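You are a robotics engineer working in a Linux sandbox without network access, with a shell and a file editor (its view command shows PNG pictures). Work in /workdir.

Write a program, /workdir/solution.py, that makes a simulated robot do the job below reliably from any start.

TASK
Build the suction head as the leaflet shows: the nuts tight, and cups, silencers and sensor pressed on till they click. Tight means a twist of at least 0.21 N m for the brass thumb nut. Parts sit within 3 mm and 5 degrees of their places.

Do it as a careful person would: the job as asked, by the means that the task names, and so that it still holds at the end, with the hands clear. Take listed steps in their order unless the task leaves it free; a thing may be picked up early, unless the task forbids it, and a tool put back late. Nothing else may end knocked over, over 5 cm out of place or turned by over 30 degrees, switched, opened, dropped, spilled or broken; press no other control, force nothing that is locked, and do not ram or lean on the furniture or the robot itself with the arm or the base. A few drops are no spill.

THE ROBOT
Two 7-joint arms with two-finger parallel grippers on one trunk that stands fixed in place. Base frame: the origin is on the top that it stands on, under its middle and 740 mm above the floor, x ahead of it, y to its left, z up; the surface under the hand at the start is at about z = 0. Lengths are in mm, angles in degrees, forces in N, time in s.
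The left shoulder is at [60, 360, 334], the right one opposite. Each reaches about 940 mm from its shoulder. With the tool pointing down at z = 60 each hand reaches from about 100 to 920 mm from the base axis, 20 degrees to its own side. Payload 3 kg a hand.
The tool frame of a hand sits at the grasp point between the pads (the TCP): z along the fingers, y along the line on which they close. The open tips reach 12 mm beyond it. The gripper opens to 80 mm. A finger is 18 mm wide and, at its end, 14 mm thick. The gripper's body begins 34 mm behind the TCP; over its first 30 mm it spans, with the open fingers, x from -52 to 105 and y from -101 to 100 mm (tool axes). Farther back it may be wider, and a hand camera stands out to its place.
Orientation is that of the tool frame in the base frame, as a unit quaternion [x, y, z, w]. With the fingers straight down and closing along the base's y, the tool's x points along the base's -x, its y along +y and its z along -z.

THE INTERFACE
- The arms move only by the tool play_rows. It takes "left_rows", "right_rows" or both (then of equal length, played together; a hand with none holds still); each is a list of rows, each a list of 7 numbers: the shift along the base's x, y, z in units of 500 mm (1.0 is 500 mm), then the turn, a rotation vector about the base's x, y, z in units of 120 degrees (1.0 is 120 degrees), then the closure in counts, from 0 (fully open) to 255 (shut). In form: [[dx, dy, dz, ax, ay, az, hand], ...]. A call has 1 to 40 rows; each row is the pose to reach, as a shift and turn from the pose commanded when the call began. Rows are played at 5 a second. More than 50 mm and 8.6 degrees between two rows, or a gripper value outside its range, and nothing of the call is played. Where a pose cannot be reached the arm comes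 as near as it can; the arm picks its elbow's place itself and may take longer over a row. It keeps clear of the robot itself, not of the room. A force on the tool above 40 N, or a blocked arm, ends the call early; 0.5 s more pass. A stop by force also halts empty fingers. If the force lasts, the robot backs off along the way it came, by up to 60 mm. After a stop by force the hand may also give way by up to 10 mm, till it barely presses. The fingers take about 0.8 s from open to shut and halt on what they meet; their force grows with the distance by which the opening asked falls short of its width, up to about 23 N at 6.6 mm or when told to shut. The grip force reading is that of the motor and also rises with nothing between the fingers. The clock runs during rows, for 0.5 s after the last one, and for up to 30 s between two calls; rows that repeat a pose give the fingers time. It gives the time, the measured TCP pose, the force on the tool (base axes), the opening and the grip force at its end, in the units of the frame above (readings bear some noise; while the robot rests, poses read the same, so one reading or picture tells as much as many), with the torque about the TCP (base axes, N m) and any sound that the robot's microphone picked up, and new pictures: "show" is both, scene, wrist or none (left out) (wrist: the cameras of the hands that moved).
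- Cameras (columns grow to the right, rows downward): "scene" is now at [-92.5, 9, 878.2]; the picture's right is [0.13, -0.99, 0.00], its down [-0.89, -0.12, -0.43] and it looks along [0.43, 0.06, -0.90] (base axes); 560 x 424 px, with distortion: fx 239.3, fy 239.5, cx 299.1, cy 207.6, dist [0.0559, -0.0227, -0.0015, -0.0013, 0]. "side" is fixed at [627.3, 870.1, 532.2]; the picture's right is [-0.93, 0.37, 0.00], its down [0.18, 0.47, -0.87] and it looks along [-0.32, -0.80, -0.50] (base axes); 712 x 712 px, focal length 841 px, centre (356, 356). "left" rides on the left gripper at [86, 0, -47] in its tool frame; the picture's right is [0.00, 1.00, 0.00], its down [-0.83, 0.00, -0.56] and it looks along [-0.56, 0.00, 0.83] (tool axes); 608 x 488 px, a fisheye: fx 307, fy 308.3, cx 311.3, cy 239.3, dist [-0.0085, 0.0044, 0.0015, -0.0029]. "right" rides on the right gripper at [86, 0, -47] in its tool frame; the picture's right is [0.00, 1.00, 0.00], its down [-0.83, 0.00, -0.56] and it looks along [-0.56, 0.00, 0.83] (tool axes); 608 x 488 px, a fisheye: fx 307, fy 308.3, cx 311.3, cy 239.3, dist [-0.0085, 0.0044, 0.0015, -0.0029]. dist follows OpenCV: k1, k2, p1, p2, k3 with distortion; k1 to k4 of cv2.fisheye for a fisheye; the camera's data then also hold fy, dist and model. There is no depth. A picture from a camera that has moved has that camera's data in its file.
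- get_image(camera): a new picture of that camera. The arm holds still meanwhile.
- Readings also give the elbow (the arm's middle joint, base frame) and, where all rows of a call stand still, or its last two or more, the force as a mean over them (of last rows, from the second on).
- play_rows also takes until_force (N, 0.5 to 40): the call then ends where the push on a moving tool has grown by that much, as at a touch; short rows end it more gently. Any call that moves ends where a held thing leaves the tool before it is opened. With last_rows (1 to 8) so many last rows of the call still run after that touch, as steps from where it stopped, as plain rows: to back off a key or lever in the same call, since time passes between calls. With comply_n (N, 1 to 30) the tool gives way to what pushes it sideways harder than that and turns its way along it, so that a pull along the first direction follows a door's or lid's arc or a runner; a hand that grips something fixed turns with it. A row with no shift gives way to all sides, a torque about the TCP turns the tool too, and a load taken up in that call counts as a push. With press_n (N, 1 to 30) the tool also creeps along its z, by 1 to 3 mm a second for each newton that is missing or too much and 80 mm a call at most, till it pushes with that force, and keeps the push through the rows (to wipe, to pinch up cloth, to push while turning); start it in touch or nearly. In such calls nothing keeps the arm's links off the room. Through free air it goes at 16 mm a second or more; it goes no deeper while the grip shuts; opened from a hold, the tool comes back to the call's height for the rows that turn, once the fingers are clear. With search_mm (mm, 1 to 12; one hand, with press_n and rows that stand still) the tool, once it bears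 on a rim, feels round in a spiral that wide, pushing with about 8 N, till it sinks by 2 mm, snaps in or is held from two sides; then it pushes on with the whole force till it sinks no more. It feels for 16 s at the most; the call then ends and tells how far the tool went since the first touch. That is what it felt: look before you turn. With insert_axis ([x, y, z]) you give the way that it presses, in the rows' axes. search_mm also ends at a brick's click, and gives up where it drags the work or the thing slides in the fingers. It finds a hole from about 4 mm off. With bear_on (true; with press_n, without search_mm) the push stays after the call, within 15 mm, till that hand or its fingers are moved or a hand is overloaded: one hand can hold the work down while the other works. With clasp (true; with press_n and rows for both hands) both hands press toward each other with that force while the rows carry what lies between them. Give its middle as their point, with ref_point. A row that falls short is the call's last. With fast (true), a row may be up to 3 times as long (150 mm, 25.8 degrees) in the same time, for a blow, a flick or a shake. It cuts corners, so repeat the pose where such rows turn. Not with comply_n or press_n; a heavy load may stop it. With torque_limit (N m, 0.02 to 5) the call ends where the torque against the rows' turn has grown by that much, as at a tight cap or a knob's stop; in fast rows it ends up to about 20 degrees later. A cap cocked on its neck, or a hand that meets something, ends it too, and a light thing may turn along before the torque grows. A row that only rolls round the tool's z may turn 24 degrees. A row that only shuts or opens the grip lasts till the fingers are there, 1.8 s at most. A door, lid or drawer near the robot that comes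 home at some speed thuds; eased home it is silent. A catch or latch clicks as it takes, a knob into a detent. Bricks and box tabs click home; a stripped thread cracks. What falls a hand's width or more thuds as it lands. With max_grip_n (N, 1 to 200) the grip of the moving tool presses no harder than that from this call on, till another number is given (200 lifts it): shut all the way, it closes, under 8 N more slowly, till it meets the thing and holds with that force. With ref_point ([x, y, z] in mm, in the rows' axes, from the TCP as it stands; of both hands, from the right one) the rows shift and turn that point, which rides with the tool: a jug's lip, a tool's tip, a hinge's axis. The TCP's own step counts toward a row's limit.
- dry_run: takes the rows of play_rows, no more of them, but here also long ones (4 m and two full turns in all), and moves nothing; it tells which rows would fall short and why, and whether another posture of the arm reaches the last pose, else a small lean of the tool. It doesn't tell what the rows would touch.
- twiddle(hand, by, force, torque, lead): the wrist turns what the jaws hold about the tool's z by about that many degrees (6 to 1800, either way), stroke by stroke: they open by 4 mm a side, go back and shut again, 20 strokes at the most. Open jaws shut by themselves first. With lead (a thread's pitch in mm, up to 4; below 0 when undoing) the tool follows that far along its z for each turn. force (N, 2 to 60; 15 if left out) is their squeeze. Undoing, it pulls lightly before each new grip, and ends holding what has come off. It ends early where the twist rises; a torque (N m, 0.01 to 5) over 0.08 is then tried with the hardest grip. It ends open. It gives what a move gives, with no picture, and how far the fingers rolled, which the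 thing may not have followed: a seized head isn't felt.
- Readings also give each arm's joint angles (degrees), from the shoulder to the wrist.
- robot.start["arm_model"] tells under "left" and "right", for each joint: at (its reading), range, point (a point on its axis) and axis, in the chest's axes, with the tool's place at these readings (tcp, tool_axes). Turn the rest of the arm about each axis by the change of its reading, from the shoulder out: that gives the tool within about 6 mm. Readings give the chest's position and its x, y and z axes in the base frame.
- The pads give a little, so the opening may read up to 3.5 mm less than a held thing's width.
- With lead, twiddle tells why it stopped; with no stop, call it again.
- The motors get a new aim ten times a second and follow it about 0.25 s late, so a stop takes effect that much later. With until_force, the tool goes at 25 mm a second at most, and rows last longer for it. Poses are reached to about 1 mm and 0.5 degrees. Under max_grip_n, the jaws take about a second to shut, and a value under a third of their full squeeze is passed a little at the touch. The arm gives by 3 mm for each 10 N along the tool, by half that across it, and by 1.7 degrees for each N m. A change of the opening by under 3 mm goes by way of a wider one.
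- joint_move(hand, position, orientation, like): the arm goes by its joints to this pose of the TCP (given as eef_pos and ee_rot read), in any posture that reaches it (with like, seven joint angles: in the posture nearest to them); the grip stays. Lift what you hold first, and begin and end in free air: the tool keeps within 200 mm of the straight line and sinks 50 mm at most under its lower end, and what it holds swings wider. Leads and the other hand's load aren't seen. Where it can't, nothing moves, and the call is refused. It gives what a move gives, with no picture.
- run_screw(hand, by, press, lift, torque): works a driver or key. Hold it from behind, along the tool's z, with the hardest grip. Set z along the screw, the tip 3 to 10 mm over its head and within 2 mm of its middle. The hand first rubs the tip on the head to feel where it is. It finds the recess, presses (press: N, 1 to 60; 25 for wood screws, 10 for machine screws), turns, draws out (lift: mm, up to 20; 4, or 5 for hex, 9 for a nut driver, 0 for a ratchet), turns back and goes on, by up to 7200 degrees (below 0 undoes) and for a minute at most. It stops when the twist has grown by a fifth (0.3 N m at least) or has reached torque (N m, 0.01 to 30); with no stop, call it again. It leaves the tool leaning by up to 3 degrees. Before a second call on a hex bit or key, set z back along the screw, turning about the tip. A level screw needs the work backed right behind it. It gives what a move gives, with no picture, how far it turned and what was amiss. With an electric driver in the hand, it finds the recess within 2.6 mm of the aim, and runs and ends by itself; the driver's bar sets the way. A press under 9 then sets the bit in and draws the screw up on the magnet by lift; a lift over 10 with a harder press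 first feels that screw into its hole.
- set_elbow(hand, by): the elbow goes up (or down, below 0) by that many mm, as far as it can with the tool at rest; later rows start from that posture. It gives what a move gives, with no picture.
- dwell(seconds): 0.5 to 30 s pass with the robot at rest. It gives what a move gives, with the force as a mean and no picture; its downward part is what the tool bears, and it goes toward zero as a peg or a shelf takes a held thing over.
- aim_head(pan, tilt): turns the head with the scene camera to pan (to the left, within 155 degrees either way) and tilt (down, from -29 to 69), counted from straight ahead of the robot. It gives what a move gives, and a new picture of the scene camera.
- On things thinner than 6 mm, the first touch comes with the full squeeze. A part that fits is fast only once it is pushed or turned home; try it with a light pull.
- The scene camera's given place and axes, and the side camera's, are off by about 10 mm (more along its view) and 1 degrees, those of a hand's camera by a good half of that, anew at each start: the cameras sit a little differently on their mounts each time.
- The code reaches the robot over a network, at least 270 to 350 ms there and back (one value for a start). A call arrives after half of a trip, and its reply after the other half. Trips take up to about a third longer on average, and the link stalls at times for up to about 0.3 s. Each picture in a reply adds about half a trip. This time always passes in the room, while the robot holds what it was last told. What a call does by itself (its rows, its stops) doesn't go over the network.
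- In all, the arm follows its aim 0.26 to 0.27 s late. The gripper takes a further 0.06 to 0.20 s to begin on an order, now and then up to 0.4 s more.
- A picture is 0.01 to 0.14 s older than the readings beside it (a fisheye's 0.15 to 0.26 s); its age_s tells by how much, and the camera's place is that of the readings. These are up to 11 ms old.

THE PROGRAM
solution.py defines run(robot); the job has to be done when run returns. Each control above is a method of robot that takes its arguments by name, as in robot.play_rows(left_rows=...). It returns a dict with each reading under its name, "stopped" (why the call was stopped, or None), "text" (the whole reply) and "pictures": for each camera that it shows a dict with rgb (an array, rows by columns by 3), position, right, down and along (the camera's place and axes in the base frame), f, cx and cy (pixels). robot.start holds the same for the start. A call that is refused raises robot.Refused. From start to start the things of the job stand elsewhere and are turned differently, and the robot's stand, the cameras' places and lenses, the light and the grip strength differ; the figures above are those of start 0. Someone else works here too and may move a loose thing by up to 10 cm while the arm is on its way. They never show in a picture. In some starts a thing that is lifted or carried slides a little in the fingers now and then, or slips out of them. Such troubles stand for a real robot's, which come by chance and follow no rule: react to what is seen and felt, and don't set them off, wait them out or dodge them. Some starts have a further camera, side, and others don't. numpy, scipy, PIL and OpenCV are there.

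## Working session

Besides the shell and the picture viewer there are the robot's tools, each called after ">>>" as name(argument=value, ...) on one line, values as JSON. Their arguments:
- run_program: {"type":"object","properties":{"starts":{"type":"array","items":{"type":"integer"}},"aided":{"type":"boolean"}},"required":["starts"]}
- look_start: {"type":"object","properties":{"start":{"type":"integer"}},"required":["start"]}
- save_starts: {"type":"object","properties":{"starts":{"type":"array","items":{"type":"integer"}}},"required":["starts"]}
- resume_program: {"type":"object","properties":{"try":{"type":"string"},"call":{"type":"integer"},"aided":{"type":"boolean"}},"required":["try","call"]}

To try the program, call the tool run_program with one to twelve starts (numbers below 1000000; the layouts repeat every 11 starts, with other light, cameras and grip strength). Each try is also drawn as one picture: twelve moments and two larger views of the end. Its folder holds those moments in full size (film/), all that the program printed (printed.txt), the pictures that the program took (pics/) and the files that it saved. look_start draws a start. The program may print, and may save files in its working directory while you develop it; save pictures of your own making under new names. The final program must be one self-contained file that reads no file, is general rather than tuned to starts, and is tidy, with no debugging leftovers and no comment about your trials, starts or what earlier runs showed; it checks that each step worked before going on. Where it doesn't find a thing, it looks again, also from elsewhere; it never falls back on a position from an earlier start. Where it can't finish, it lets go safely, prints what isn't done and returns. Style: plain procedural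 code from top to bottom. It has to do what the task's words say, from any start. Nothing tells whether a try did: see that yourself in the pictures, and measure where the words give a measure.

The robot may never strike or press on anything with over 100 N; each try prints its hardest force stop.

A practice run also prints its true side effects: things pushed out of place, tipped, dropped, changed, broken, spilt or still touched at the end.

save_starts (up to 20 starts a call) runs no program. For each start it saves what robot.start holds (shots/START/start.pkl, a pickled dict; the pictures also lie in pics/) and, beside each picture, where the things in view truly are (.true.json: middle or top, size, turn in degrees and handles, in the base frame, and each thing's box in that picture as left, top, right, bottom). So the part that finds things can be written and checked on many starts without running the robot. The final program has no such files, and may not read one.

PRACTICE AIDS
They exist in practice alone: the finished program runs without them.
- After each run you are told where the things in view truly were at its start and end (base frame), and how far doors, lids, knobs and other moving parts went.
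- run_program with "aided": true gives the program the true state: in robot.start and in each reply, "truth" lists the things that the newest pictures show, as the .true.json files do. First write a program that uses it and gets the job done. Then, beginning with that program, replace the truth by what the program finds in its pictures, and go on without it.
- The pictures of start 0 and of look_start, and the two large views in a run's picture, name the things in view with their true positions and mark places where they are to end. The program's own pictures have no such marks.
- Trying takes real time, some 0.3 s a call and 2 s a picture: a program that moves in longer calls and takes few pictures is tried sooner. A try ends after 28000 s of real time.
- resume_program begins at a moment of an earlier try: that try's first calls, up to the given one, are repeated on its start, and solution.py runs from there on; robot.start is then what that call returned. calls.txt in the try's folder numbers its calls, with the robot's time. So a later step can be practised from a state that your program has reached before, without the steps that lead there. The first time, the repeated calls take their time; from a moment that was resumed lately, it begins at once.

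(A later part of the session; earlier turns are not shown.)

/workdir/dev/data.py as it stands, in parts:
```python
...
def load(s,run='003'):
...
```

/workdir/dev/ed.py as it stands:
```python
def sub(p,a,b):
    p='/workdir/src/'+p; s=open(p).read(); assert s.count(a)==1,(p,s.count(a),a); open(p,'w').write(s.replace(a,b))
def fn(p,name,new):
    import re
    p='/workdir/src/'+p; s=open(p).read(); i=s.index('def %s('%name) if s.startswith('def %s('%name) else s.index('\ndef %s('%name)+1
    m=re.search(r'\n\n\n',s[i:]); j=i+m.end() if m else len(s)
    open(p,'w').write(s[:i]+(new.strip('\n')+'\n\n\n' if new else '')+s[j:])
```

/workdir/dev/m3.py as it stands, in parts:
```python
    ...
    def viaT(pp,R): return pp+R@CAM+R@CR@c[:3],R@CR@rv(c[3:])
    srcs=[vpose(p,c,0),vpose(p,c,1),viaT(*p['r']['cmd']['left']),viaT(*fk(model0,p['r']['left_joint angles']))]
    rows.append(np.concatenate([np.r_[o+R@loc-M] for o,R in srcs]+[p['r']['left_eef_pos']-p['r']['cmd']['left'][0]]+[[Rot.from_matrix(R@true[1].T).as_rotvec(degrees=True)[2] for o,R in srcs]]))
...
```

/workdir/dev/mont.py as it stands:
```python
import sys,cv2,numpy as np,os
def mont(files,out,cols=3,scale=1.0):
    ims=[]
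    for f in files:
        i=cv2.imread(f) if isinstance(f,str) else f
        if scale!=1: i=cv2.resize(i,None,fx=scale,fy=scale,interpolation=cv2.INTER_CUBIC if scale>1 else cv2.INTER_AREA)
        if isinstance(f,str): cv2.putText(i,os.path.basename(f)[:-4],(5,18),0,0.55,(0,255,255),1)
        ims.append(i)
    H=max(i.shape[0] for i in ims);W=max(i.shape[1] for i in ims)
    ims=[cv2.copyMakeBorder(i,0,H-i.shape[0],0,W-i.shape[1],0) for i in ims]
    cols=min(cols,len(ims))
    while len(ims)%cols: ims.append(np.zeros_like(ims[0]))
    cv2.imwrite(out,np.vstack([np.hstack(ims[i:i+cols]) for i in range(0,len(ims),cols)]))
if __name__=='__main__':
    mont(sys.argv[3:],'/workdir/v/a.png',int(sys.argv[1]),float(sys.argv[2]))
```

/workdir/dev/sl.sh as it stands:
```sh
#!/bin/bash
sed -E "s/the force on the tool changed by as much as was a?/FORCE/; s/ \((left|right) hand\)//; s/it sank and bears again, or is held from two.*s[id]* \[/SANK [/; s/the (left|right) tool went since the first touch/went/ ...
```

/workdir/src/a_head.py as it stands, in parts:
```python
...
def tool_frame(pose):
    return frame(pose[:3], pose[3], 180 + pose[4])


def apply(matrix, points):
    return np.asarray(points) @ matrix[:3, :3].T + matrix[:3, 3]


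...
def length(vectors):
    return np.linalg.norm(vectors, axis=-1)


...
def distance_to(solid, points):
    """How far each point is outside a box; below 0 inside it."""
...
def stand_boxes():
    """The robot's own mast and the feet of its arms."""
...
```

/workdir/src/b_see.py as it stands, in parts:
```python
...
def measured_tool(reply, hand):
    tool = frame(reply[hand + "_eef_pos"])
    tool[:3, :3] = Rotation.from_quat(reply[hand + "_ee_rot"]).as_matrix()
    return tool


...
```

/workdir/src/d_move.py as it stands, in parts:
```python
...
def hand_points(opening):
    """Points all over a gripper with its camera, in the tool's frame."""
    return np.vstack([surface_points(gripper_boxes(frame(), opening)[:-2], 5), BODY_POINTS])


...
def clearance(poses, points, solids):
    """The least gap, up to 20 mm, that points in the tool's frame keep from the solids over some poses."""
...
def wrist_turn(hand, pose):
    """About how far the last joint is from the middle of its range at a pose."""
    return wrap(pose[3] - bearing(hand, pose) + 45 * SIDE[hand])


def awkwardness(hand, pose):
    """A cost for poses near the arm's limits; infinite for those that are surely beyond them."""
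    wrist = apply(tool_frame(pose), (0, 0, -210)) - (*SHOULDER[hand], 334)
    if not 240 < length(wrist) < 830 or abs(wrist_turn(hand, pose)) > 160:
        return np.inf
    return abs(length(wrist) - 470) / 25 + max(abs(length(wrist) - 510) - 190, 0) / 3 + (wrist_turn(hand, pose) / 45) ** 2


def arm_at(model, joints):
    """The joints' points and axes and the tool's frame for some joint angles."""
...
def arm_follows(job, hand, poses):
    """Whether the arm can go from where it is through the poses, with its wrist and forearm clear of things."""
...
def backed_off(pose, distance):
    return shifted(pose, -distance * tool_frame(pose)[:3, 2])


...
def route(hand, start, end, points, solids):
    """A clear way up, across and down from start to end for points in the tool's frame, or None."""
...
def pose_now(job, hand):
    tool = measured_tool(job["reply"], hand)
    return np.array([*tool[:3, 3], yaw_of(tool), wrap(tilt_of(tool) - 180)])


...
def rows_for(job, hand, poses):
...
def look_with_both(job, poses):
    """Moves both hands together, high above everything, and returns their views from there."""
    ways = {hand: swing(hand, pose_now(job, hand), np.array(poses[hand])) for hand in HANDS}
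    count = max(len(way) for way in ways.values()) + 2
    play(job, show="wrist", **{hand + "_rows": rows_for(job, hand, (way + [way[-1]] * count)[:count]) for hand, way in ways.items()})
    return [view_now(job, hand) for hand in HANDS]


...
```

```bash
cd /workdir; for r in 008 009; do echo == $r; dev/sl.sh runs/${r}_start3/log.txt | cut -c1-250 | head -22; done; grep -h -i -E "search|snap" runs/005_start3/log.txt runs/006_start3/log.txt runs/007_start3/log.txt | dev/sl.sh | cut -c1-300 | head -20
```

```text
== 008
off (2, 1.5) t 234.6 [398.8, 59.2, 109.1] yaw -45.1 F [0.4, -0.2, -0.4] M [-0.04, 0.0, -0.03] op 36.7 20.0 | 
touch t 236.1 [398.9, 58.8, 104.4] yaw -45.1 F [0.2, 0.2, -0.5] M [-0.02, 0.0, 0.03] op 36.7 19.8 | row 3: FORCEs 
search t 240.3 [396.4, 58.3, 92.4] yaw -44.9 F [-0.7, -0.6, 0.1] M [0.0, 0.02, 0.03] op 36.7 20.2 | row 10: it sank and bears again, or is held from two side ['went: [-2.6, -0.3, -11.8]', 'heard: snap'] [('on cup', [397.0, 58.0, 82.0], -80.0, 0)]
open t 241.9 [396.3, 58.3, 92.3] yaw -44.9 F [0.1, 0.7, -0.7] M [0.0, 0.0, -0.03] op 49.8 0.1 | [] [('on cup', [397.0, 58.0, 82.0], -80.0, 0)]
shut t 244.0 [396.4, 58.3, 92.5] yaw -44.9 F [-0.8, 0.1, 0.1] M [0.0, 0.01, 0.0] op 37.1 20.1 | 
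pull 3 t 245.4 [396.4, 58.3, 92.5] yaw -44.9 F [0.2, -0.1, -0.2] M [0.01, -0.07, -0.02] op 37.1 19.7 | row 3: FORCEs 
pull 6 t 246.9 [396.4, 58.3, 92.5] yaw -44.9 F [0.5, 0.4, -0.4] M [0.0, 0.02, 0.03] op 37.1 19.6 | row 3: FORCEs 
pull 10 t 250.2 [396.4, 58.6, 103.9] yaw -44.9 F [0.0, 0.4, -0.6] M [0.01, -0.01, 0.03] op 37.1 20.0 | ['heard: pop'] []
out t 251.5 [396.5, 58.4, 108.0] yaw -44.9 F [0.9, -0.8, -1.0] M [0.02, -0.02, 0.01] op 37.1 19.7 | [] [('on cup', [397.0, 58.0, 97.0], -80.0, 0)]
off (-1, -1) t 253.0 [396.2, 57.4, 109.3] yaw -44.9 F [0.3, -0.7, -0.5] M [0.02, -0.02, 0.03] op 37.1 19.6 | 
touch t 254.5 [396.3, 57.7, 103.2] yaw -44.9 F [-0.2, -0.3, 0.4] M [-0.01, 0.0, 0.01] op 37.1 19.9 | row 4: FORCEs 
search t 257.4 [396.6, 58.5, 92.6] yaw -44.9 F [0.5, -1.6, -0.7] M [0.03, 0.01, 0.01] op 37.1 19.2 | row 10: it sank and bears again, or is held from two side ['went: [-0.4, 1.3, -10.1]', 'heard: snap'] [('on cup', [397.0, 58.0, 82.0], -80.0, 0)]
open t 259.0 [396.6, 58.5, 92.6] yaw -44.9 F [-0.3, 0.5, 1.1] M [0.01, 0.0, 0.01] op 49.8 0.0 | [] [('on cup', [397.0, 58.0, 82.0], -80.0, 0)]
shut t 261.2 [396.6, 58.5, 92.6] yaw -44.9 F [-0.3, 0.2, 0.0] M [0.06, 0.01, -0.01] op 37.0 20.1 | 
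pull 3 t 262.5 [396.6, 58.5, 92.6] yaw -44.9 F [-0.9, -0.6, -1.1] M [0.01, -0.07, 0.0] op 37.0 19.9 | row 2: FORCEs 
pull 6 t 264.1 [396.6, 58.5, 92.7] yaw -44.9 F [0.0, -0.3, -0.5] M [-0.01, 0.04, 0.01] op 37.0 19.8 | row 4: FORCEs 
pull 10 t 267.3 [396.6, 58.3, 104.7] yaw -44.9 F [0.5, -1.0, 0.5] M [0.02, 0.01, 0.01] op 37.0 19.7 | ['heard: pop'] []
out t 268.6 [396.4, 58.1, 109.0] yaw -44.9 F [0.1, 0.3, -0.2] M [-0.01, 0.01, 0.01] op 37.0 19.8 | [] [('on cup', [397.0, 58.0, 98.0], -80.0, 0)]
off (0, 0) t 270.0 [396.5, 58.0, 109.0] yaw -44.9 F [0.4, 0.6, 1.0] M [-0.01, -0.01, -0.04] op 37.0 20.0 | 
touch t 272.4 [396.5, 58.4, 92.6] yaw -44.9 F [1.1, -0.9, -3.1] M [-0.01, 0.01, 0.01] op 37.0 19.4 | row 7: FORCEs ['heard: snap'] []
search t 279.9 [396.6, 58.3, 92.5] yaw -44.6 F [-0.4, -0.1, 0.1] M [0.01, 0.01, -0.01] op 36.9 19.6 | row 10: it sank and bears again, or is held from two side ['went: [0.0, 0.0, -0.1]'] [('on cup', [397.0, 58.0, 82.0], -80.0, 0)]
open t 281.7 [396.6, 58.3, 92.4] yaw -44.4 F [-0.6, 0.1, 0.3] M [0.01, 0.02, 0.02] op 49.8 0.1 | [] [('on cup', [397.0, 58.0, 82.0], -80.0, 0)]
== 009
off (2, 1.5) t 198.7 [281.2, 2.0, 94.6] yaw 0.5 F [-0.9, -0.1, -0.9] M [0.0, -0.02, 0.03] op 16.6 19.8 | 
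touch t 200.3 [281.4, 1.5, 89.9] yaw 0.5 F [-0.3, 0.6, 1.1] M [-0.03, 0.02, -0.01] op 16.6 19.9 | row 4: FORCE 
search t 203.5 [280.7, 0.1, 75.0] yaw 0.5 F [0.5, -0.1, 0.7] M [-0.03, 0.03, -0.04] op 17.1 19.7 | row 10: SANK ['went: [-0.7, -1.3, -13.8]', 'heard: snap'] [('sensor', [279.0, 0.0, 66.0], 165.0, 0)]
open t 205.2 [280.7, 0.1, 74.9] yaw 0.5 F [-0.1, -0.7, -0.4] M [-0.01, -0.03, 0.01] op 39.8 0.2 | [] [('sensor', [279.0, 0.0, 66.0], 165.0, 0)]
shut t 207.0 [280.7, 0.1, 75.0] yaw 0.5 F [0.9, 0.4, 0.8] M [0.02, 0.0, -0.03] op 17.2 19.7 | 
pull 3 t 208.5 [280.7, 0.1, 75.0] yaw 0.5 F [0.0, -0.4, -0.3] M [-0.04, -0.03, 0.01] op 17.2 19.6 | row 3: FORCE 
pull 6 t 210.1 [280.7, 0.1, 75.0] yaw 0.5 F [-0.7, -0.2, 0.7] M [0.01, -0.02, -0.01] op 17.2 20.6 | row 4: FORCE 
pull 10 t 213.4 [280.9, 0.1, 86.9] yaw 0.5 F [0.1, -0.4, -0.3] M [0.02, -0.02, 0.01] op 16.8 20.4 | ['heard: pop'] []
out t 214.8 [280.5, 0.1, 94.6] yaw 0.5 F [-0.3, 0.9, -1.1] M [-0.03, 0.02, -0.02] op 16.8 20.2 | [] [('sensor', [279.0, 0.0, 86.0], 165.0, 0)]
off (-1, -1) t 216.2 [277.8, -1.4, 94.8] yaw 0.5 F [1.0, 0.3, -1.0] M [-0.01, 0.02, -0.02] op 16.8 20.5 | 
touch t 217.8 [278.3, -0.8, 89.7] yaw 0.5 F [-0.5, -0.2, -0.5] M [-0.01, -0.02, 0.0] op 16.8 20.1 | row 4: FORCE 
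search t 222.5 [280.8, 0.1, 75.0] yaw 0.6 F [-0.2, 0.5, 0.7] M [-0.02, -0.05, -0.01] op 16.8 20.1 | row 10: SANK ['went: [2.3, 0.6, -14.8]', 'heard: snap'] [('sensor', [279.0, 0.0, 66.0], 166.0, 0)]
open t 224.4 [280.7, 0.1, 75.0] yaw 0.6 F [0.2, 0.3, 0.1] M [0.01, -0.01, 0.03] op 39.8 0.0 | [] [('sensor', [279.0, 0.0, 66.0], 166.0, 0)]
shut t 226.2 [280.8, 0.1, 75.0] yaw 0.5 F [0.0, 1.4, 0.3] M [-0.04, 0.01, 0.0] op 17.1 20.1 | 
pull 3 t 227.5 [280.8, 0.1, 75.0] yaw 0.5 F [-0.1, -0.2, 0.7] M [-0.04, -0.07, 0.01] op 17.1 19.9 | row 2: FORCE 
pull 6 t 229.0 [280.8, 0.1, 75.0] yaw 0.5 F [-0.4, -0.4, 0.1] M [0.02, -0.03, -0.05] op 17.1 20.1 | row 3: FORCE 
pull 10 t 232.3 [281.0, 0.1, 86.4] yaw 0.5 F [0.6, 0.6, -0.2] M [0.01, -0.01, -0.02] op 16.9 20.0 | ['heard: pop'] []
out t 233.8 [280.9, -0.0, 94.7] yaw 0.6 F [-0.2, -0.7, -0.7] M [-0.01, 0.0, 0.0] op 16.9 20.4 | [] [('sensor', [279.0, 0.0, 86.0], 166.0, 0)]
off (0, 0) t 235.1 [279.0, 0.1, 94.7] yaw 0.6 F [-0.6, -0.3, 0.1] M [-0.02, -0.01, -0.01] op 16.9 19.9 | 
touch t 236.8 [279.1, 0.4, 89.1] yaw 0.5 F [1.0, 0.5, 0.1] M [0.03, -0.02, 0.0] op 16.9 20.0 | row 4: FORCE 
search t 240.2 [280.8, -0.1, 74.7] yaw 0.7 F [0.5, 0.7, 1.5] M [0.0, -0.06, -0.01] op 17.1 20.1 | row 10: SANK ['went: [1.0, -0.8, -13.6]', 'heard: snap'] [('sensor', [279.0, 0.0, 66.0], 166.0, 0)]
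open t 242.0 [280.8, -0.1, 74.6] yaw 0.6 F [0.1, -0.1, 0.1] M [0.04, 0.0, -0.03] op 39.9 0.1 | [] [('sensor', [279.0, 0.0, 66.0], 166.0, 0)]
search t 27.1 [452.0, -28.9, 83.6] yaw 0.5 F [-0.2, -2.1, 0.7] M [-0.05, 0.01, 0.02] op 14.5 19.8 | stopped in row 10: it sank and bears again, or is held from two sides; the commanded pose is now the measured one ['went: [-1.6, 1.0, 0.0]', 'stopped in row 10 (right hand): it sank and bears again, o
touch t 58.1 [450.3, -30.1, 78.4] yaw 0.1 F [0.5, -0.3, 1.2] M [0.04, 0.02, 0.0] op 24.8 20.0 | stopped in row 9: FORCEsked; the commanded pose now lies on the row's line, as far along as the tool got ['heard: snap', "stopped in row 9 (right hand): the force on the tool changed by as much as was ask
search t 65.5 [450.3, -30.1, 78.4] yaw 0.1 F [0.0, 0.7, 0.4] M [-0.04, -0.03, 0.02] op 25.0 20.3 | stopped in row 10: it sank and bears again, or is held from two sides; the commanded pose is now the measured one ['went: [0.0, -0.1, 0.0]', 'stopped in row 10 (right hand): it sank and bears again, or
search t 98.0 [365.7, -159.4, 101.7] yaw 0.3 F [-0.2, -0.3, 0.4] M [0.01, 0.1, 0.03] op 3.8 19.8 | stopped in row 10: it sank and bears again, or is held from two sides; the commanded pose is now the measured one ['went: [0.7, -1.5, -0.3]', 'stopped in row 10 (right hand): it sank and bears again, o
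search t 127.6 [332.9, -117.0, 92.8] yaw 90. F [0.0, 0.4, 0.6] M [0.01, 0.03, -0.02] op 25.3 20.2 | stopped in row 10: it sank and bears again, or is held from two sides; the commanded pose is now the measured one ['went: [0.0, 0.0, -0.1]', 'stops so far: 1, the hardest at 40 N', 'stopped in row 10 
touch t 200.0 [280.6, 0.2, 75.2] yaw 0.5 F [0.6, -1.0, -0.1] M [0.03, 0.02, -0.01] op 16.7 20.2 | stopped in row 9: FORCEsked; the commanded pose now lies on the row's line, as far along as the tool got ['heard: snap', 'stops so far: 2, the hardest at 56 N', "stopped in row 9 (right hand): the force
search t 206.5 [280.6, 0.2, 75.2] yaw 1.3 F [0.6, 0.0, 0.3] M [0.0, 0.0, 0.02] op 16.7 20.7 | stopped in row 10: it sank and bears again, or is held from two sides; the commanded pose is now the measured one ['went: [0.0, 0.0, -0.1]', 'stops so far: 2, the hardest at 56 N', 'stopped in row 10 (right
search t 237.3 [396.5, 58.6, 92.4] yaw -45. F [-1.0, -0.8, 0.6] M [0.01, -0.03, 0.02] op 37.0 20.6 | stopped in row 10: it sank and bears again, or is held from two sides; the commanded pose is now the measured one ['went: [-1.3, -0.1, -10.5]', 'heard: snap', 'stops so far: 2, the hardest at 56 N', 
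search t 237.1 [287.6, -10.1, 70.4] yaw 129.8 F [1.2, 0.1, 2.6] M [0.01, -0.05, 0.03] op 0.0 15.2 | row 10: the force on the tool passed its limit at 40 N ( ['went: [1.0, 1.4, 0.0]'] []
search t 253.8 [277.4, 0.9, 70.5] yaw 1.305e+02 F [-0.5, -0.8, 0.2] M [0.02, 0.0, 0.03] op 3.6 2.0 | row 10: the force on the tool passed its limit at 40 N ( ['went: [-0.2, 1.8, 0.2]'] []
search t 273.5 [278.2, 0.3, 70.3] yaw 1.311e+02 F [1.1, 0.9, 0.3] M [0.01, 0.0, -0.03] op 0.0 0.1 | row 10: the force on the tool passed its limit at 40 N ( ['went: [0.2, 0.3, 0.0]'] []
search from air t 289.1 [276.5, 1.8, 72.5] yaw 1.312e+02 F [0.2, -1.3, 1.7] M [0.12, -0.06, -0.02] op 0.0 0.1 | row 10: the force on the tool passed its limit at 40 N ( ['went: [-2.0, 1.3, 2.1]'] []
```

```bash
cd /workdir; cat > dev/build.py <<'EOF'
import glob,sys
parts=[open(f).read().strip('\n') for f in sorted(glob.glob('/workdir/src/[a-y]_*.py'))]
for extra in sys.argv[1:]: parts.append(open('/workdir/dev/'+extra).read().strip('\n'))
open('/workdir/solution.py','w').write('\n\n\n'.join(parts)+'\n')
compile(open('/workdir/solution.py').read(),'solution.py','exec')
EOF
cat > dev/x_reach.py <<'EOF'
import pickle
def run(robot):
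    st=robot.start
    arms={h:{"at":np.array(m["at"]),"low":np.array(m["range"])[:,0],"high":np.array(m["range"])[:,1],"points":np.array(m["point"])+st["chest position"],"axes":np.array(m["axis"]),"tool":measured_tool(st,h)} for h,m in st["arm_model"].items()}
    job=dict(robot=robot,reply=st,sounds='',opening=dict(left=80,right=80),mounts={h:np.zeros(6) for h in HANDS},arms=arms,fixed=stand_boxes(),fittings=[],boards=[],parts=[],filled=[])
    look_with_both(job,PARKED)
    rng=np.random.default_rng(0);out=[]
    for i in range(420):
        h=HANDS[i%2];s=SIDE[h]
        if i<240:
            r=rng.uniform(130,330);a=rng.uniform(-100,100);xy=SHOULDER[h]+r*np.array([np.cos(np.radians(a)),np.sin(np.radians(a))])
            pose=np.array([*xy,rng.uniform(18,40),a+rng.uniform(-60,60) if i%4<2 else rng.uniform(-180,180),rng.choice([0,0,10,20,-10,-20,30,40,50])])
        elif i<340:
            pose=np.array([rng.uniform(40,170),rng.uniform(-200,200),rng.uniform(18,40),rng.uniform(-180,180),rng.choice([0,0,10,20,-10,-20,30,40,50])])
        else:
            r=rng.uniform(740,900);a=rng.uniform(-85,-50)*s;xy=SHOULDER[h]+r*np.array([np.cos(np.radians(a)),np.sin(np.radians(a))])
            pose=np.array([*xy,rng.uniform(18,40),rng.uniform(-180,180),rng.choice([0,0,10,20,-10,-20])])
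        if abs(wrist_turn(h,pose))>160: continue
        hover=backed_off(pose,50)
        way=route(h,pose_now(job,h),hover,hand_points(50),[])+[pose]
        way=way[::-1][::int(np.ceil(len(way)/40))][::-1]
        try: t=robot.dry_run(**{h+'_rows':rows_for(job,h,way)})['text']
        except robot.Refused as e: t='REFUSED '+str(e)
        out.append((h,pose,len(way),arm_follows(job,h,way),awkwardness(h,pose),clearance([pose],hand_points(80),stand_boxes()),t))
    pickle.dump((out,{k:v for k,v in job['reply'].items() if k!='pictures'},arms),open('reach.pkl','wb'))
EOF
python dev/build.py x_reach.py
```

```text
(no output)
```

>>> run_program(starts=[3], aided=true)

```text
start 3: the program ran to its end; ended at 146 s after 391 calls; force stops 0; side effects: none; picture: runs/013_start3/film.png
truly, at the start (base frame, mm): slotted side plate middle [172.0, 25.0, 31.0], turned -3.0 degrees; slotted side plate middle [467.0, -173.0, 31.0], turned -24.0 degrees; ejector cartridge middle [251.0, -232.0, 21.0], turned 3.0 degrees; ejector cartridge middle [495.0, -329.0, 21.0], turned 132.0 degrees; suction cup middle [217.0, 250.0, 17.0], turned 30.0 degrees; suction cup middle [413.0, 219.0, 17.0], turned 139.0 degrees; suction cup middle [476.0, 140.0, 17.0], turned 50.0 degrees; suction cup middle [482.0, 387.0, 17.0], turned -34.0 degrees; suction cup middle [91.0, 224.0, 17.0], turned -178.0 degrees; suction cup middle [306.0, 233.0, 17.0], turned -24.0 degrees; brass thumb nut middle [527.0, 320.0, 8.0], turned -108.0 degrees; brass thumb nut middle [163.0, 440.0, 8.0], turned -12.0 degrees; brass thumb nut middle [214.0, -90.0, 8.0], turned -123.0 degrees; brass thumb nut middle [134.0, -206.0, 8.0], turned 102.0 degrees; silencer middle [254.0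, -171.0, 17.0], turned -43.0 degrees; silencer middle [492.0, -400.0, 17.0], turned -90.0 degrees
truly, at the end (base frame, mm): slotted side plate middle [172.0, 25.0, 31.0], turned -3.0 degrees; slotted side plate middle [467.0, -173.0, 31.0], turned -24.0 degrees; ejector cartridge middle [251.0, -232.0, 21.0], turned 3.0 degrees; ejector cartridge middle [495.0, -329.0, 21.0], turned 132.0 degrees; suction cup middle [217.0, 250.0, 17.0], turned 30.0 degrees; suction cup middle [413.0, 219.0, 17.0], turned 139.0 degrees; suction cup middle [476.0, 140.0, 17.0], turned 50.0 degrees; suction cup middle [482.0, 387.0, 17.0], turned -34.0 degrees; suction cup middle [91.0, 224.0, 17.0], turned -178.0 degrees; suction cup middle [306.0, 233.0, 17.0], turned -24.0 degrees; brass thumb nut middle [527.0, 320.0, 8.0], turned -108.0 degrees; brass thumb nut middle [163.0, 440.0, 8.0], turned -12.0 degrees; brass thumb nut middle [214.0, -90.0, 8.0], turned -123.0 degrees; brass thumb nut middle [134.0, -206.0, 8.0], turned 102.0 degrees; silencer middle [254.0, -171.0, 17.0], turned -43.0 degrees; silencer middle [492.0, -400.0, 17.0], turned -90.0 degrees
```

```bash
cd /workdir/dev; cat > t13.py <<'EOF'
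from lib import *
import re,collections
out,reply,arms=pickle.load(open('/workdir/runs/013_start3/reach.pkl','rb'))
print(reply['left_joint angles'],reply['right_joint angles'],arms['left']['low'],arms['left']['high'])
c=collections.Counter()
for h,p,n,ok,aw,cl,t in out:
    d='every row' in t
    r=length(p[:2]-SHOULDER[h])
    c[(r>700,ok,d,aw<np.inf,cl>2)]+=1
    if (ok and aw<np.inf)!=d and cl>2: print(h[0],p.round(),'r%d'%r,'wt%d'%wrist_turn(h,p),n,ok,'aw%.0f cl%.0f'%(aw,cl),re.sub(r'\w+ hand would fall short: ','',t)[:170])
for k in sorted(c):print(k,c[k])
EOF
python t13.py
```

```text
[-10.7, -7.6, -20.3, 127.5, -7.0, 84.3, -8.0] [-16.1, -7.1, -15.1, 127.2, -6.5, 84.4, -8.6] [-164.  -99. -164.    6. -164.  -33. -209.] [164.  99. 164. 174. 164. 179. 119.]
l [ 239.  175.   19. -104.    0.] r257 wt-13 21 False aw22 cl20 every row is in reach
l [203. 643.  18. 129. -10.] r317 wt110 20 False aw12 cl20 every row is in reach
r [ 177. -610.   37.   15.    0.] r275 wt34 11 False aw18 cl20 every row is in reach
l [288. 383.  35. -31.  10.] r229 wt8 12 False aw23 cl20 every row is in reach
l [354. 339.  23. 109.   0.] r294 wt157 16 False aw22 cl20 every row is in reach
l [155. 460.  32. -10.  50.] r138 wt-11 13 True aw9 cl10 row 13 (row 13: the arm would meet the robot's body; short by 22.0 mm and 0.0 degrees; no clear posture reaches the last pose from here; it does with the tool turned by [
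r [ 213. -418.   38.  -14.   30.] r163 wt-37 11 False aw17 cl16 every row is in reach
l [178. 145.  30.   8.  10.] r245 wt114 18 False aw28 cl20 every row is in reach
r [ 223. -315.   31.   71.   30.] r169 wt10 17 False aw24 cl20 every row is in reach
r [ 330. -398.   29.  104.   10.] r272 wt67 20 False aw24 cl20 every row is in reach
r [ 207. -653.   39.  -27.  -10.] r327 wt-8 11 False aw9 cl20 every row is in reach
r [ 291. -164.   24.   96.  -10.] r302 wt11 20 False aw13 cl20 every row is in reach
l [314. 550.  36. 143. -20.] r316 wt151 21 False aw16 cl20 every row is in reach
r [  64. -164.   22.   90.   20.] r195 wt-43 23 False aw18 cl20 every row is in reach
r [ 288. -448.   40.   30.   10.] r244 wt5 11 False aw20 cl20 every row is in reach
r [ 294. -139.   40.   27.  -20.] r321 wt-61 17 False aw26 cl20 every row is in reach
l [ 119.  660.   19. -109.    0.] r305 wt-142 22 False aw16 cl20 every row is in reach
r [ 266. -474.   32.   63.  -20.] r235 wt47 16 False aw26 cl20 every row is in reach
r [ 248. -330.   31.   22.   20.] r190 wt-31 13 False aw21 cl20 every row is in reach
l [226. 160.  39. -22.   0.] r260 wt73 17 False aw26 cl20 every row is in reach
r [ 163. -566.   25.   27.   30.] r230 wt45 12 False aw21 cl20 every row is in reach
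r [ 175. -470.   34.  -36.   30.] r159 wt-36 11 False aw18 cl9 every row is in reach
l [362. 270.  26.  -3. -20.] r315 wt58 14 False aw27 cl20 every row is in reach
l [341. 345.  34. -25.   0.] r281 wt23 12 False aw16 cl20 every row is in reach
r [ 295. -489.   38.   91.    0.] r267 wt74 19 False aw23 cl20 every row is in reach
r [ 345. -385.   21.  -48.    0.] r286 wt-88 12 False aw16 cl20 every row is in reach
l [189. 199.  24. -61.  20.] r206 wt35 18 False aw14 cl20 every row is in reach
r [ 376. -440.   36. -175.   20.] r326 wt154 31 False aw33 cl20 every row is in reach
r [152. -93.  21.  73.   0.] r282 wt-42 22 False aw14 cl6 every row is in reach
r [ 373. -450.   40.  -30.  -20.] r325 wt-59 10 False aw25 cl20 every row is in reach
r [ 246. -424.   37.  -26.   20.] r196 wt-52 11 False aw20 cl20 every row is in reach
l [175. 146.  35.  -7.  10.] r242 wt99 18 False aw25 cl20 every row is in reach
l [258. 600.  29.  92. -20.] r311 wt86 15 False aw23 cl20 every row is in reach
r [ 217. -148.   25.   96.    0.] r263 wt-2 20 False aw21 cl20 every row is in reach
r [174. -93.  35.  36. -10.] r290 wt-75 20 False aw25 cl4 every row is in reach
r [ 335. -498.   37.  -26.  -10.] r307 wt-44 10 False aw20 cl20 every row is in reach
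l [373. 416.  38.  -9. -10.] r318 wt25 10 False aw15 cl20 every row is in reach
l [201. 556.  34.  35.  10.] r241 wt26 11 False aw17 cl20 every row is in reach
r [ 313. -169.   26.   86.  -20.] r317 wt4 20 False aw15 cl20 every row is in reach
l [156. 639.  20. -75.   0.] r295 wt-101 18 False aw14 cl20 every row is in reach
l [281. 227.  30. -88.   0.] r258 wt-12 18 False aw23 cl20 every row is in reach
r [  89. -660.   26. -125.  -20.] r301 wt-85 20 False aw27 cl20 every row is in reach
l [347. 292.  37. -84.   0.] r295 wt-26 18 False aw11 cl20 every row is in reach
l [ 129.  109.   27. -137.   50.] r260 wt-17 26 True aw3 cl6 row 22, 23, 24, 25, 26 (row 22: the arm would meet the robot's body; short by 28.0 mm and 7.0 degrees; no clear posture reaches the last pose from here; it does with the 
r [85. 77. 40. 73. 40.] r437 wt-59 25 True aw6 cl20 row 21, 22, 23, 24 (row 21: the arm would meet the other arm; short by 6.0 mm and 0.0 degrees; another posture of the arm reaches the last pose)
r [  41.  114.   26. -142.  -10.] r473 wt81 36 True aw5 cl4 row 31, 32, 33, 34, 35, 36 (row 31: the arm would meet the robot's body; short by 34.0 mm and 8.0 degrees; another posture of the arm reaches the last pose)
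r [ 82. 165.  21. -86.  40.] r525 wt141 22 False aw12 cl20 every row is in reach
l [120. 174.  19.  16.  50.] r195 wt133 19 True aw17 cl17 row 19 (row 19: the arm would meet the robot's body; short by 19.0 mm and 0.0 degrees; no clear posture reaches the last pose from here; it does with the tool turned by [
r [  71.  190.   20. -129.    0.] r549 wt97 38 True aw8 cl3 row 34, 35, 36, 37, 38 (row 34: the arm would meet the other arm; short by 27.0 mm and 7.0 degrees; no clear posture reaches the last pose from here; it does with the too
l [  60. -150.   26.  -94.   30.] r510 wt40 28 True aw7 cl20 row 21, 22, 23, 24, 25, 26, 27, 28 (row 21: the arm would meet the other arm; short by 23.0 mm and 1.0 degrees; no clear posture reaches the last pose from here; it does 
r [117. 162.  27.  98.  50.] r525 wt-31 27 True aw11 cl11 row 19, 20, 21, 22, 23, 24, 25, 26, 27 (row 19: the arm would meet the other arm; short by 6.0 mm and 1.0 degrees; no clear posture reaches the last pose from here)
l [  58. -123.   18.   68.  -20.] r482 wt-157 24 True aw16 cl20 row 22, 23, 24 (row 22: the arm would meet the other arm; short by 49.0 mm and 45.0 degrees; another posture of the arm reaches the last pose)
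l [  93. -163.   22.  174.   50.] r523 wt-54 33 True aw5 cl7 row 25, 26, 27, 28, 29, 30, 31, 32, 33 (row 25: the arm would meet the robot's body; short by 39.0 mm and 7.0 degrees; no clear posture reaches the last pose from here)
l [ 235. -399.   32. -137.    0.] r779 wt-15 31 True aw41 cl11 row 26, 27, 28, 29, 30, 31 (row 26: the arm would meet the other arm; short by 19.0 mm and 2.0 degrees; no clear posture reaches the last pose from here; it does with the
l [ 315. -354.   27.    0.  -20.] r757 wt115 29 True aw33 cl20 row 25 (row 25: the arm would meet the other arm; short by 10.0 mm and 1.0 degrees; another posture of the arm reaches the last pose)
r [347. 341.  19. -34. -20.] r757 wt-146 29 True aw51 cl20 row 25, 26 (row 25: the arm would meet the other arm; short by 11.0 mm and 1.0 degrees; another posture of the arm reaches the last pose)
(np.False_, False, False, False, np.False_) 49
(np.False_, False, False, False, np.True_) 36
(np.False_, False, False, np.True_, np.False_) 16
(np.False_, False, False, np.True_, np.True_) 16
(np.False_, False, True, np.True_, np.False_) 4
(np.False_, False, True, np.True_, np.True_) 43
(np.False_, True, False, np.True_, np.False_) 29
(np.False_, True, False, np.True_, np.True_) 10
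(np.False_, True, True, np.True_, np.False_) 12
(np.False_, True, True, np.True_, True) 104
(np.True_, False, False, False, np.False_) 3
(np.True_, False, False, False, True) 28
(np.True_, False, False, np.True_, np.False_) 1
(np.True_, False, False, np.True_, np.True_) 8
(np.True_, True, False, np.True_, np.False_) 5
(np.True_, True, False, np.True_, np.True_) 3
(np.True_, True, True, np.True_, True) 23
```

```bash
cd /workdir/dev; PYTHONPATH=/workdir/dev python - <<'EOF'
from ed import *
fn('d_move.py','arm_follows','''
def arm_follows(job, hand, poses):
    """Whether the arm can go from where it is through the poses, with its wrist and forearm clear of things."""
    model, joints = job["arms"][hand], np.array(job["reply"][hand + "_joint angles"])
    solids = job["fixed"][len(stand_boxes()):] + job["fittings"]
    for pose in poses:
        goal = tool_frame(pose)
        for attempt in range(25):
            points, axes, tool = arm_at(model, joints)
            error = np.r_[(goal[:3, 3] - tool[:3, 3]) / 300, cv2.Rodrigues(goal[:3, :3] @ tool[:3, :3].T)[0].ravel()]
            if length(error) < 0.006:
                break
            jacobian = np.vstack([np.cross(axes, tool[:3, 3] - points).T / 300, axes.T])
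            for _ in range(2):
                inverse = jacobian.T @ np.linalg.inv(jacobian @ jacobian.T + 1e-3 * np.eye(6))
                nudged = joints + 0.01 * np.sign(inverse @ error)
                jacobian[:, (nudged < model["low"]) | (nudged > model["high"])] = 0
            drift = np.clip(joints, model["low"] + 15, model["high"] - 15) - joints - joints * (0, 0, 0.2, 0, 0.1, 0, 0)
            joints = joints + np.degrees(inverse @ error) + (attempt == 0) * 0.5 * (drift - inverse @ jacobian @ drift)
            joints = np.clip(joints, model["low"], model["high"])
        else:
            return False
        links = np.vstack([apply(goal, [(0, 0, -140), (0, 0, -200), (0, 0, -240)]), np.linspace(points[3], points[5], 6),
                           points[5] + 60 * axes[5], points[5] - 60 * axes[5]])
        if links[:, 2].min() < 65 or any(distance_to(solid, links).min() < 60 for solid in solids):
            return False
    return True
''')
EOF
cat > t14.py <<'EOF'
from lib import *
import re,collections
out,reply,arms=pickle.load(open('/workdir/runs/013_start3/reach.pkl','rb'))
job=dict(reply=reply,arms=arms,fixed=stand_boxes(),fittings=[])
print(arms['left']['points'],arms['left']['tool'][:3,3],arms['left']['at'])
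c=collections.Counter()
for h,p,n,ok,aw,cl,t in out:
    d='every row' in t
    r=length(p[:2]-SHOULDER[h])
    way=route(h,pose_now(job,h),backed_off(p,50),hand_points(50),[])+[p]
    ok=arm_follows(job,h,way)
    c[(bool(r>700),ok,d,bool(aw<np.inf),bool(cl>2))]+=1
    if (ok and aw<np.inf)!=d and cl>2 and 'meet' not in t:
        k=min([i for i in range(len(way)+1) if not arm_follows(job,h,way[:i])],default=0)
        print(h[0],p.round(),'r%d'%r,'wt%d'%wrist_turn(h,p),n,ok,k,way[k-1].round(),'aw%.0f cl%.0f'%(aw,cl),re.sub(r'\w+ hand would fall short: ','',t)[:170])
for k in sorted(c):print(k,c[k])
EOF
python t14.py
```

```text
[[ 59.9 360.  334. ]
 [ 59.9 360.  334. ]
 [ 90.  352.6 648.5]
 [167.9 326.7 640.4]
 [536.7 204.2 583.5]
 [536.7 204.2 583.5]
 [620.2 176.2 476.5]] [620.4 176.3 376.4] [ 13.79   5.63   4.56 104.85  -0.47  69.53  18.5 ]
l [323. 163.  22. 137.  10.] r328 wt-141 37 True 0 [323. 163.  22. 137.  10.] aw19 cl20 row 35, 36, 37 (row 35: joint 4 at its end (1 is at the shoulder); short by 5.0 mm and 0.0 degrees; another posture of the arm reaches the last pose)
r [ 294. -139.   40.   27.  -20.] r321 wt-61 17 False 16 [ 279. -147.   87.   27.  -20.] aw26 cl20 every row is in reach
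r [ 345. -385.   21.  -48.    0.] r286 wt-88 12 False 12 [ 345. -385.   21.  -48.    0.] aw16 cl20 every row is in reach
r [174. -93.  35.  36. -10.] r290 wt-75 20 False 20 [174. -93.  35.  36. -10.] aw25 cl4 every row is in reach
r [  89. -660.   26. -125.  -20.] r301 wt-85 20 False 16 [  99. -646.   99. -125.  -20.] aw27 cl20 every row is in reach
l [170.  89.  25. 151.   0.] r292 wt-96 34 True 0 [170.  89.  25. 151.   0.] aw15 cl7 row 34 (row 34: joint 4 at its end (1 is at the shoulder); short by 47.0 mm and 0.0 degrees; another posture of the arm reaches the last pose)
(False, False, False, False, False) 49
(False, False, False, False, True) 35
(False, False, False, True, False) 6
(False, False, False, True, True) 11
(False, False, True, True, True) 4
(False, True, False, False, True) 1
(False, True, False, True, False) 39
(False, True, False, True, True) 15
(False, True, True, True, False) 16
(False, True, True, True, True) 143
(True, False, False, False, False) 3
(True, False, False, False, True) 28
(True, False, False, True, True) 7
(True, True, False, True, False) 6
(True, True, False, True, True) 4
(True, True, True, True, True) 23
```

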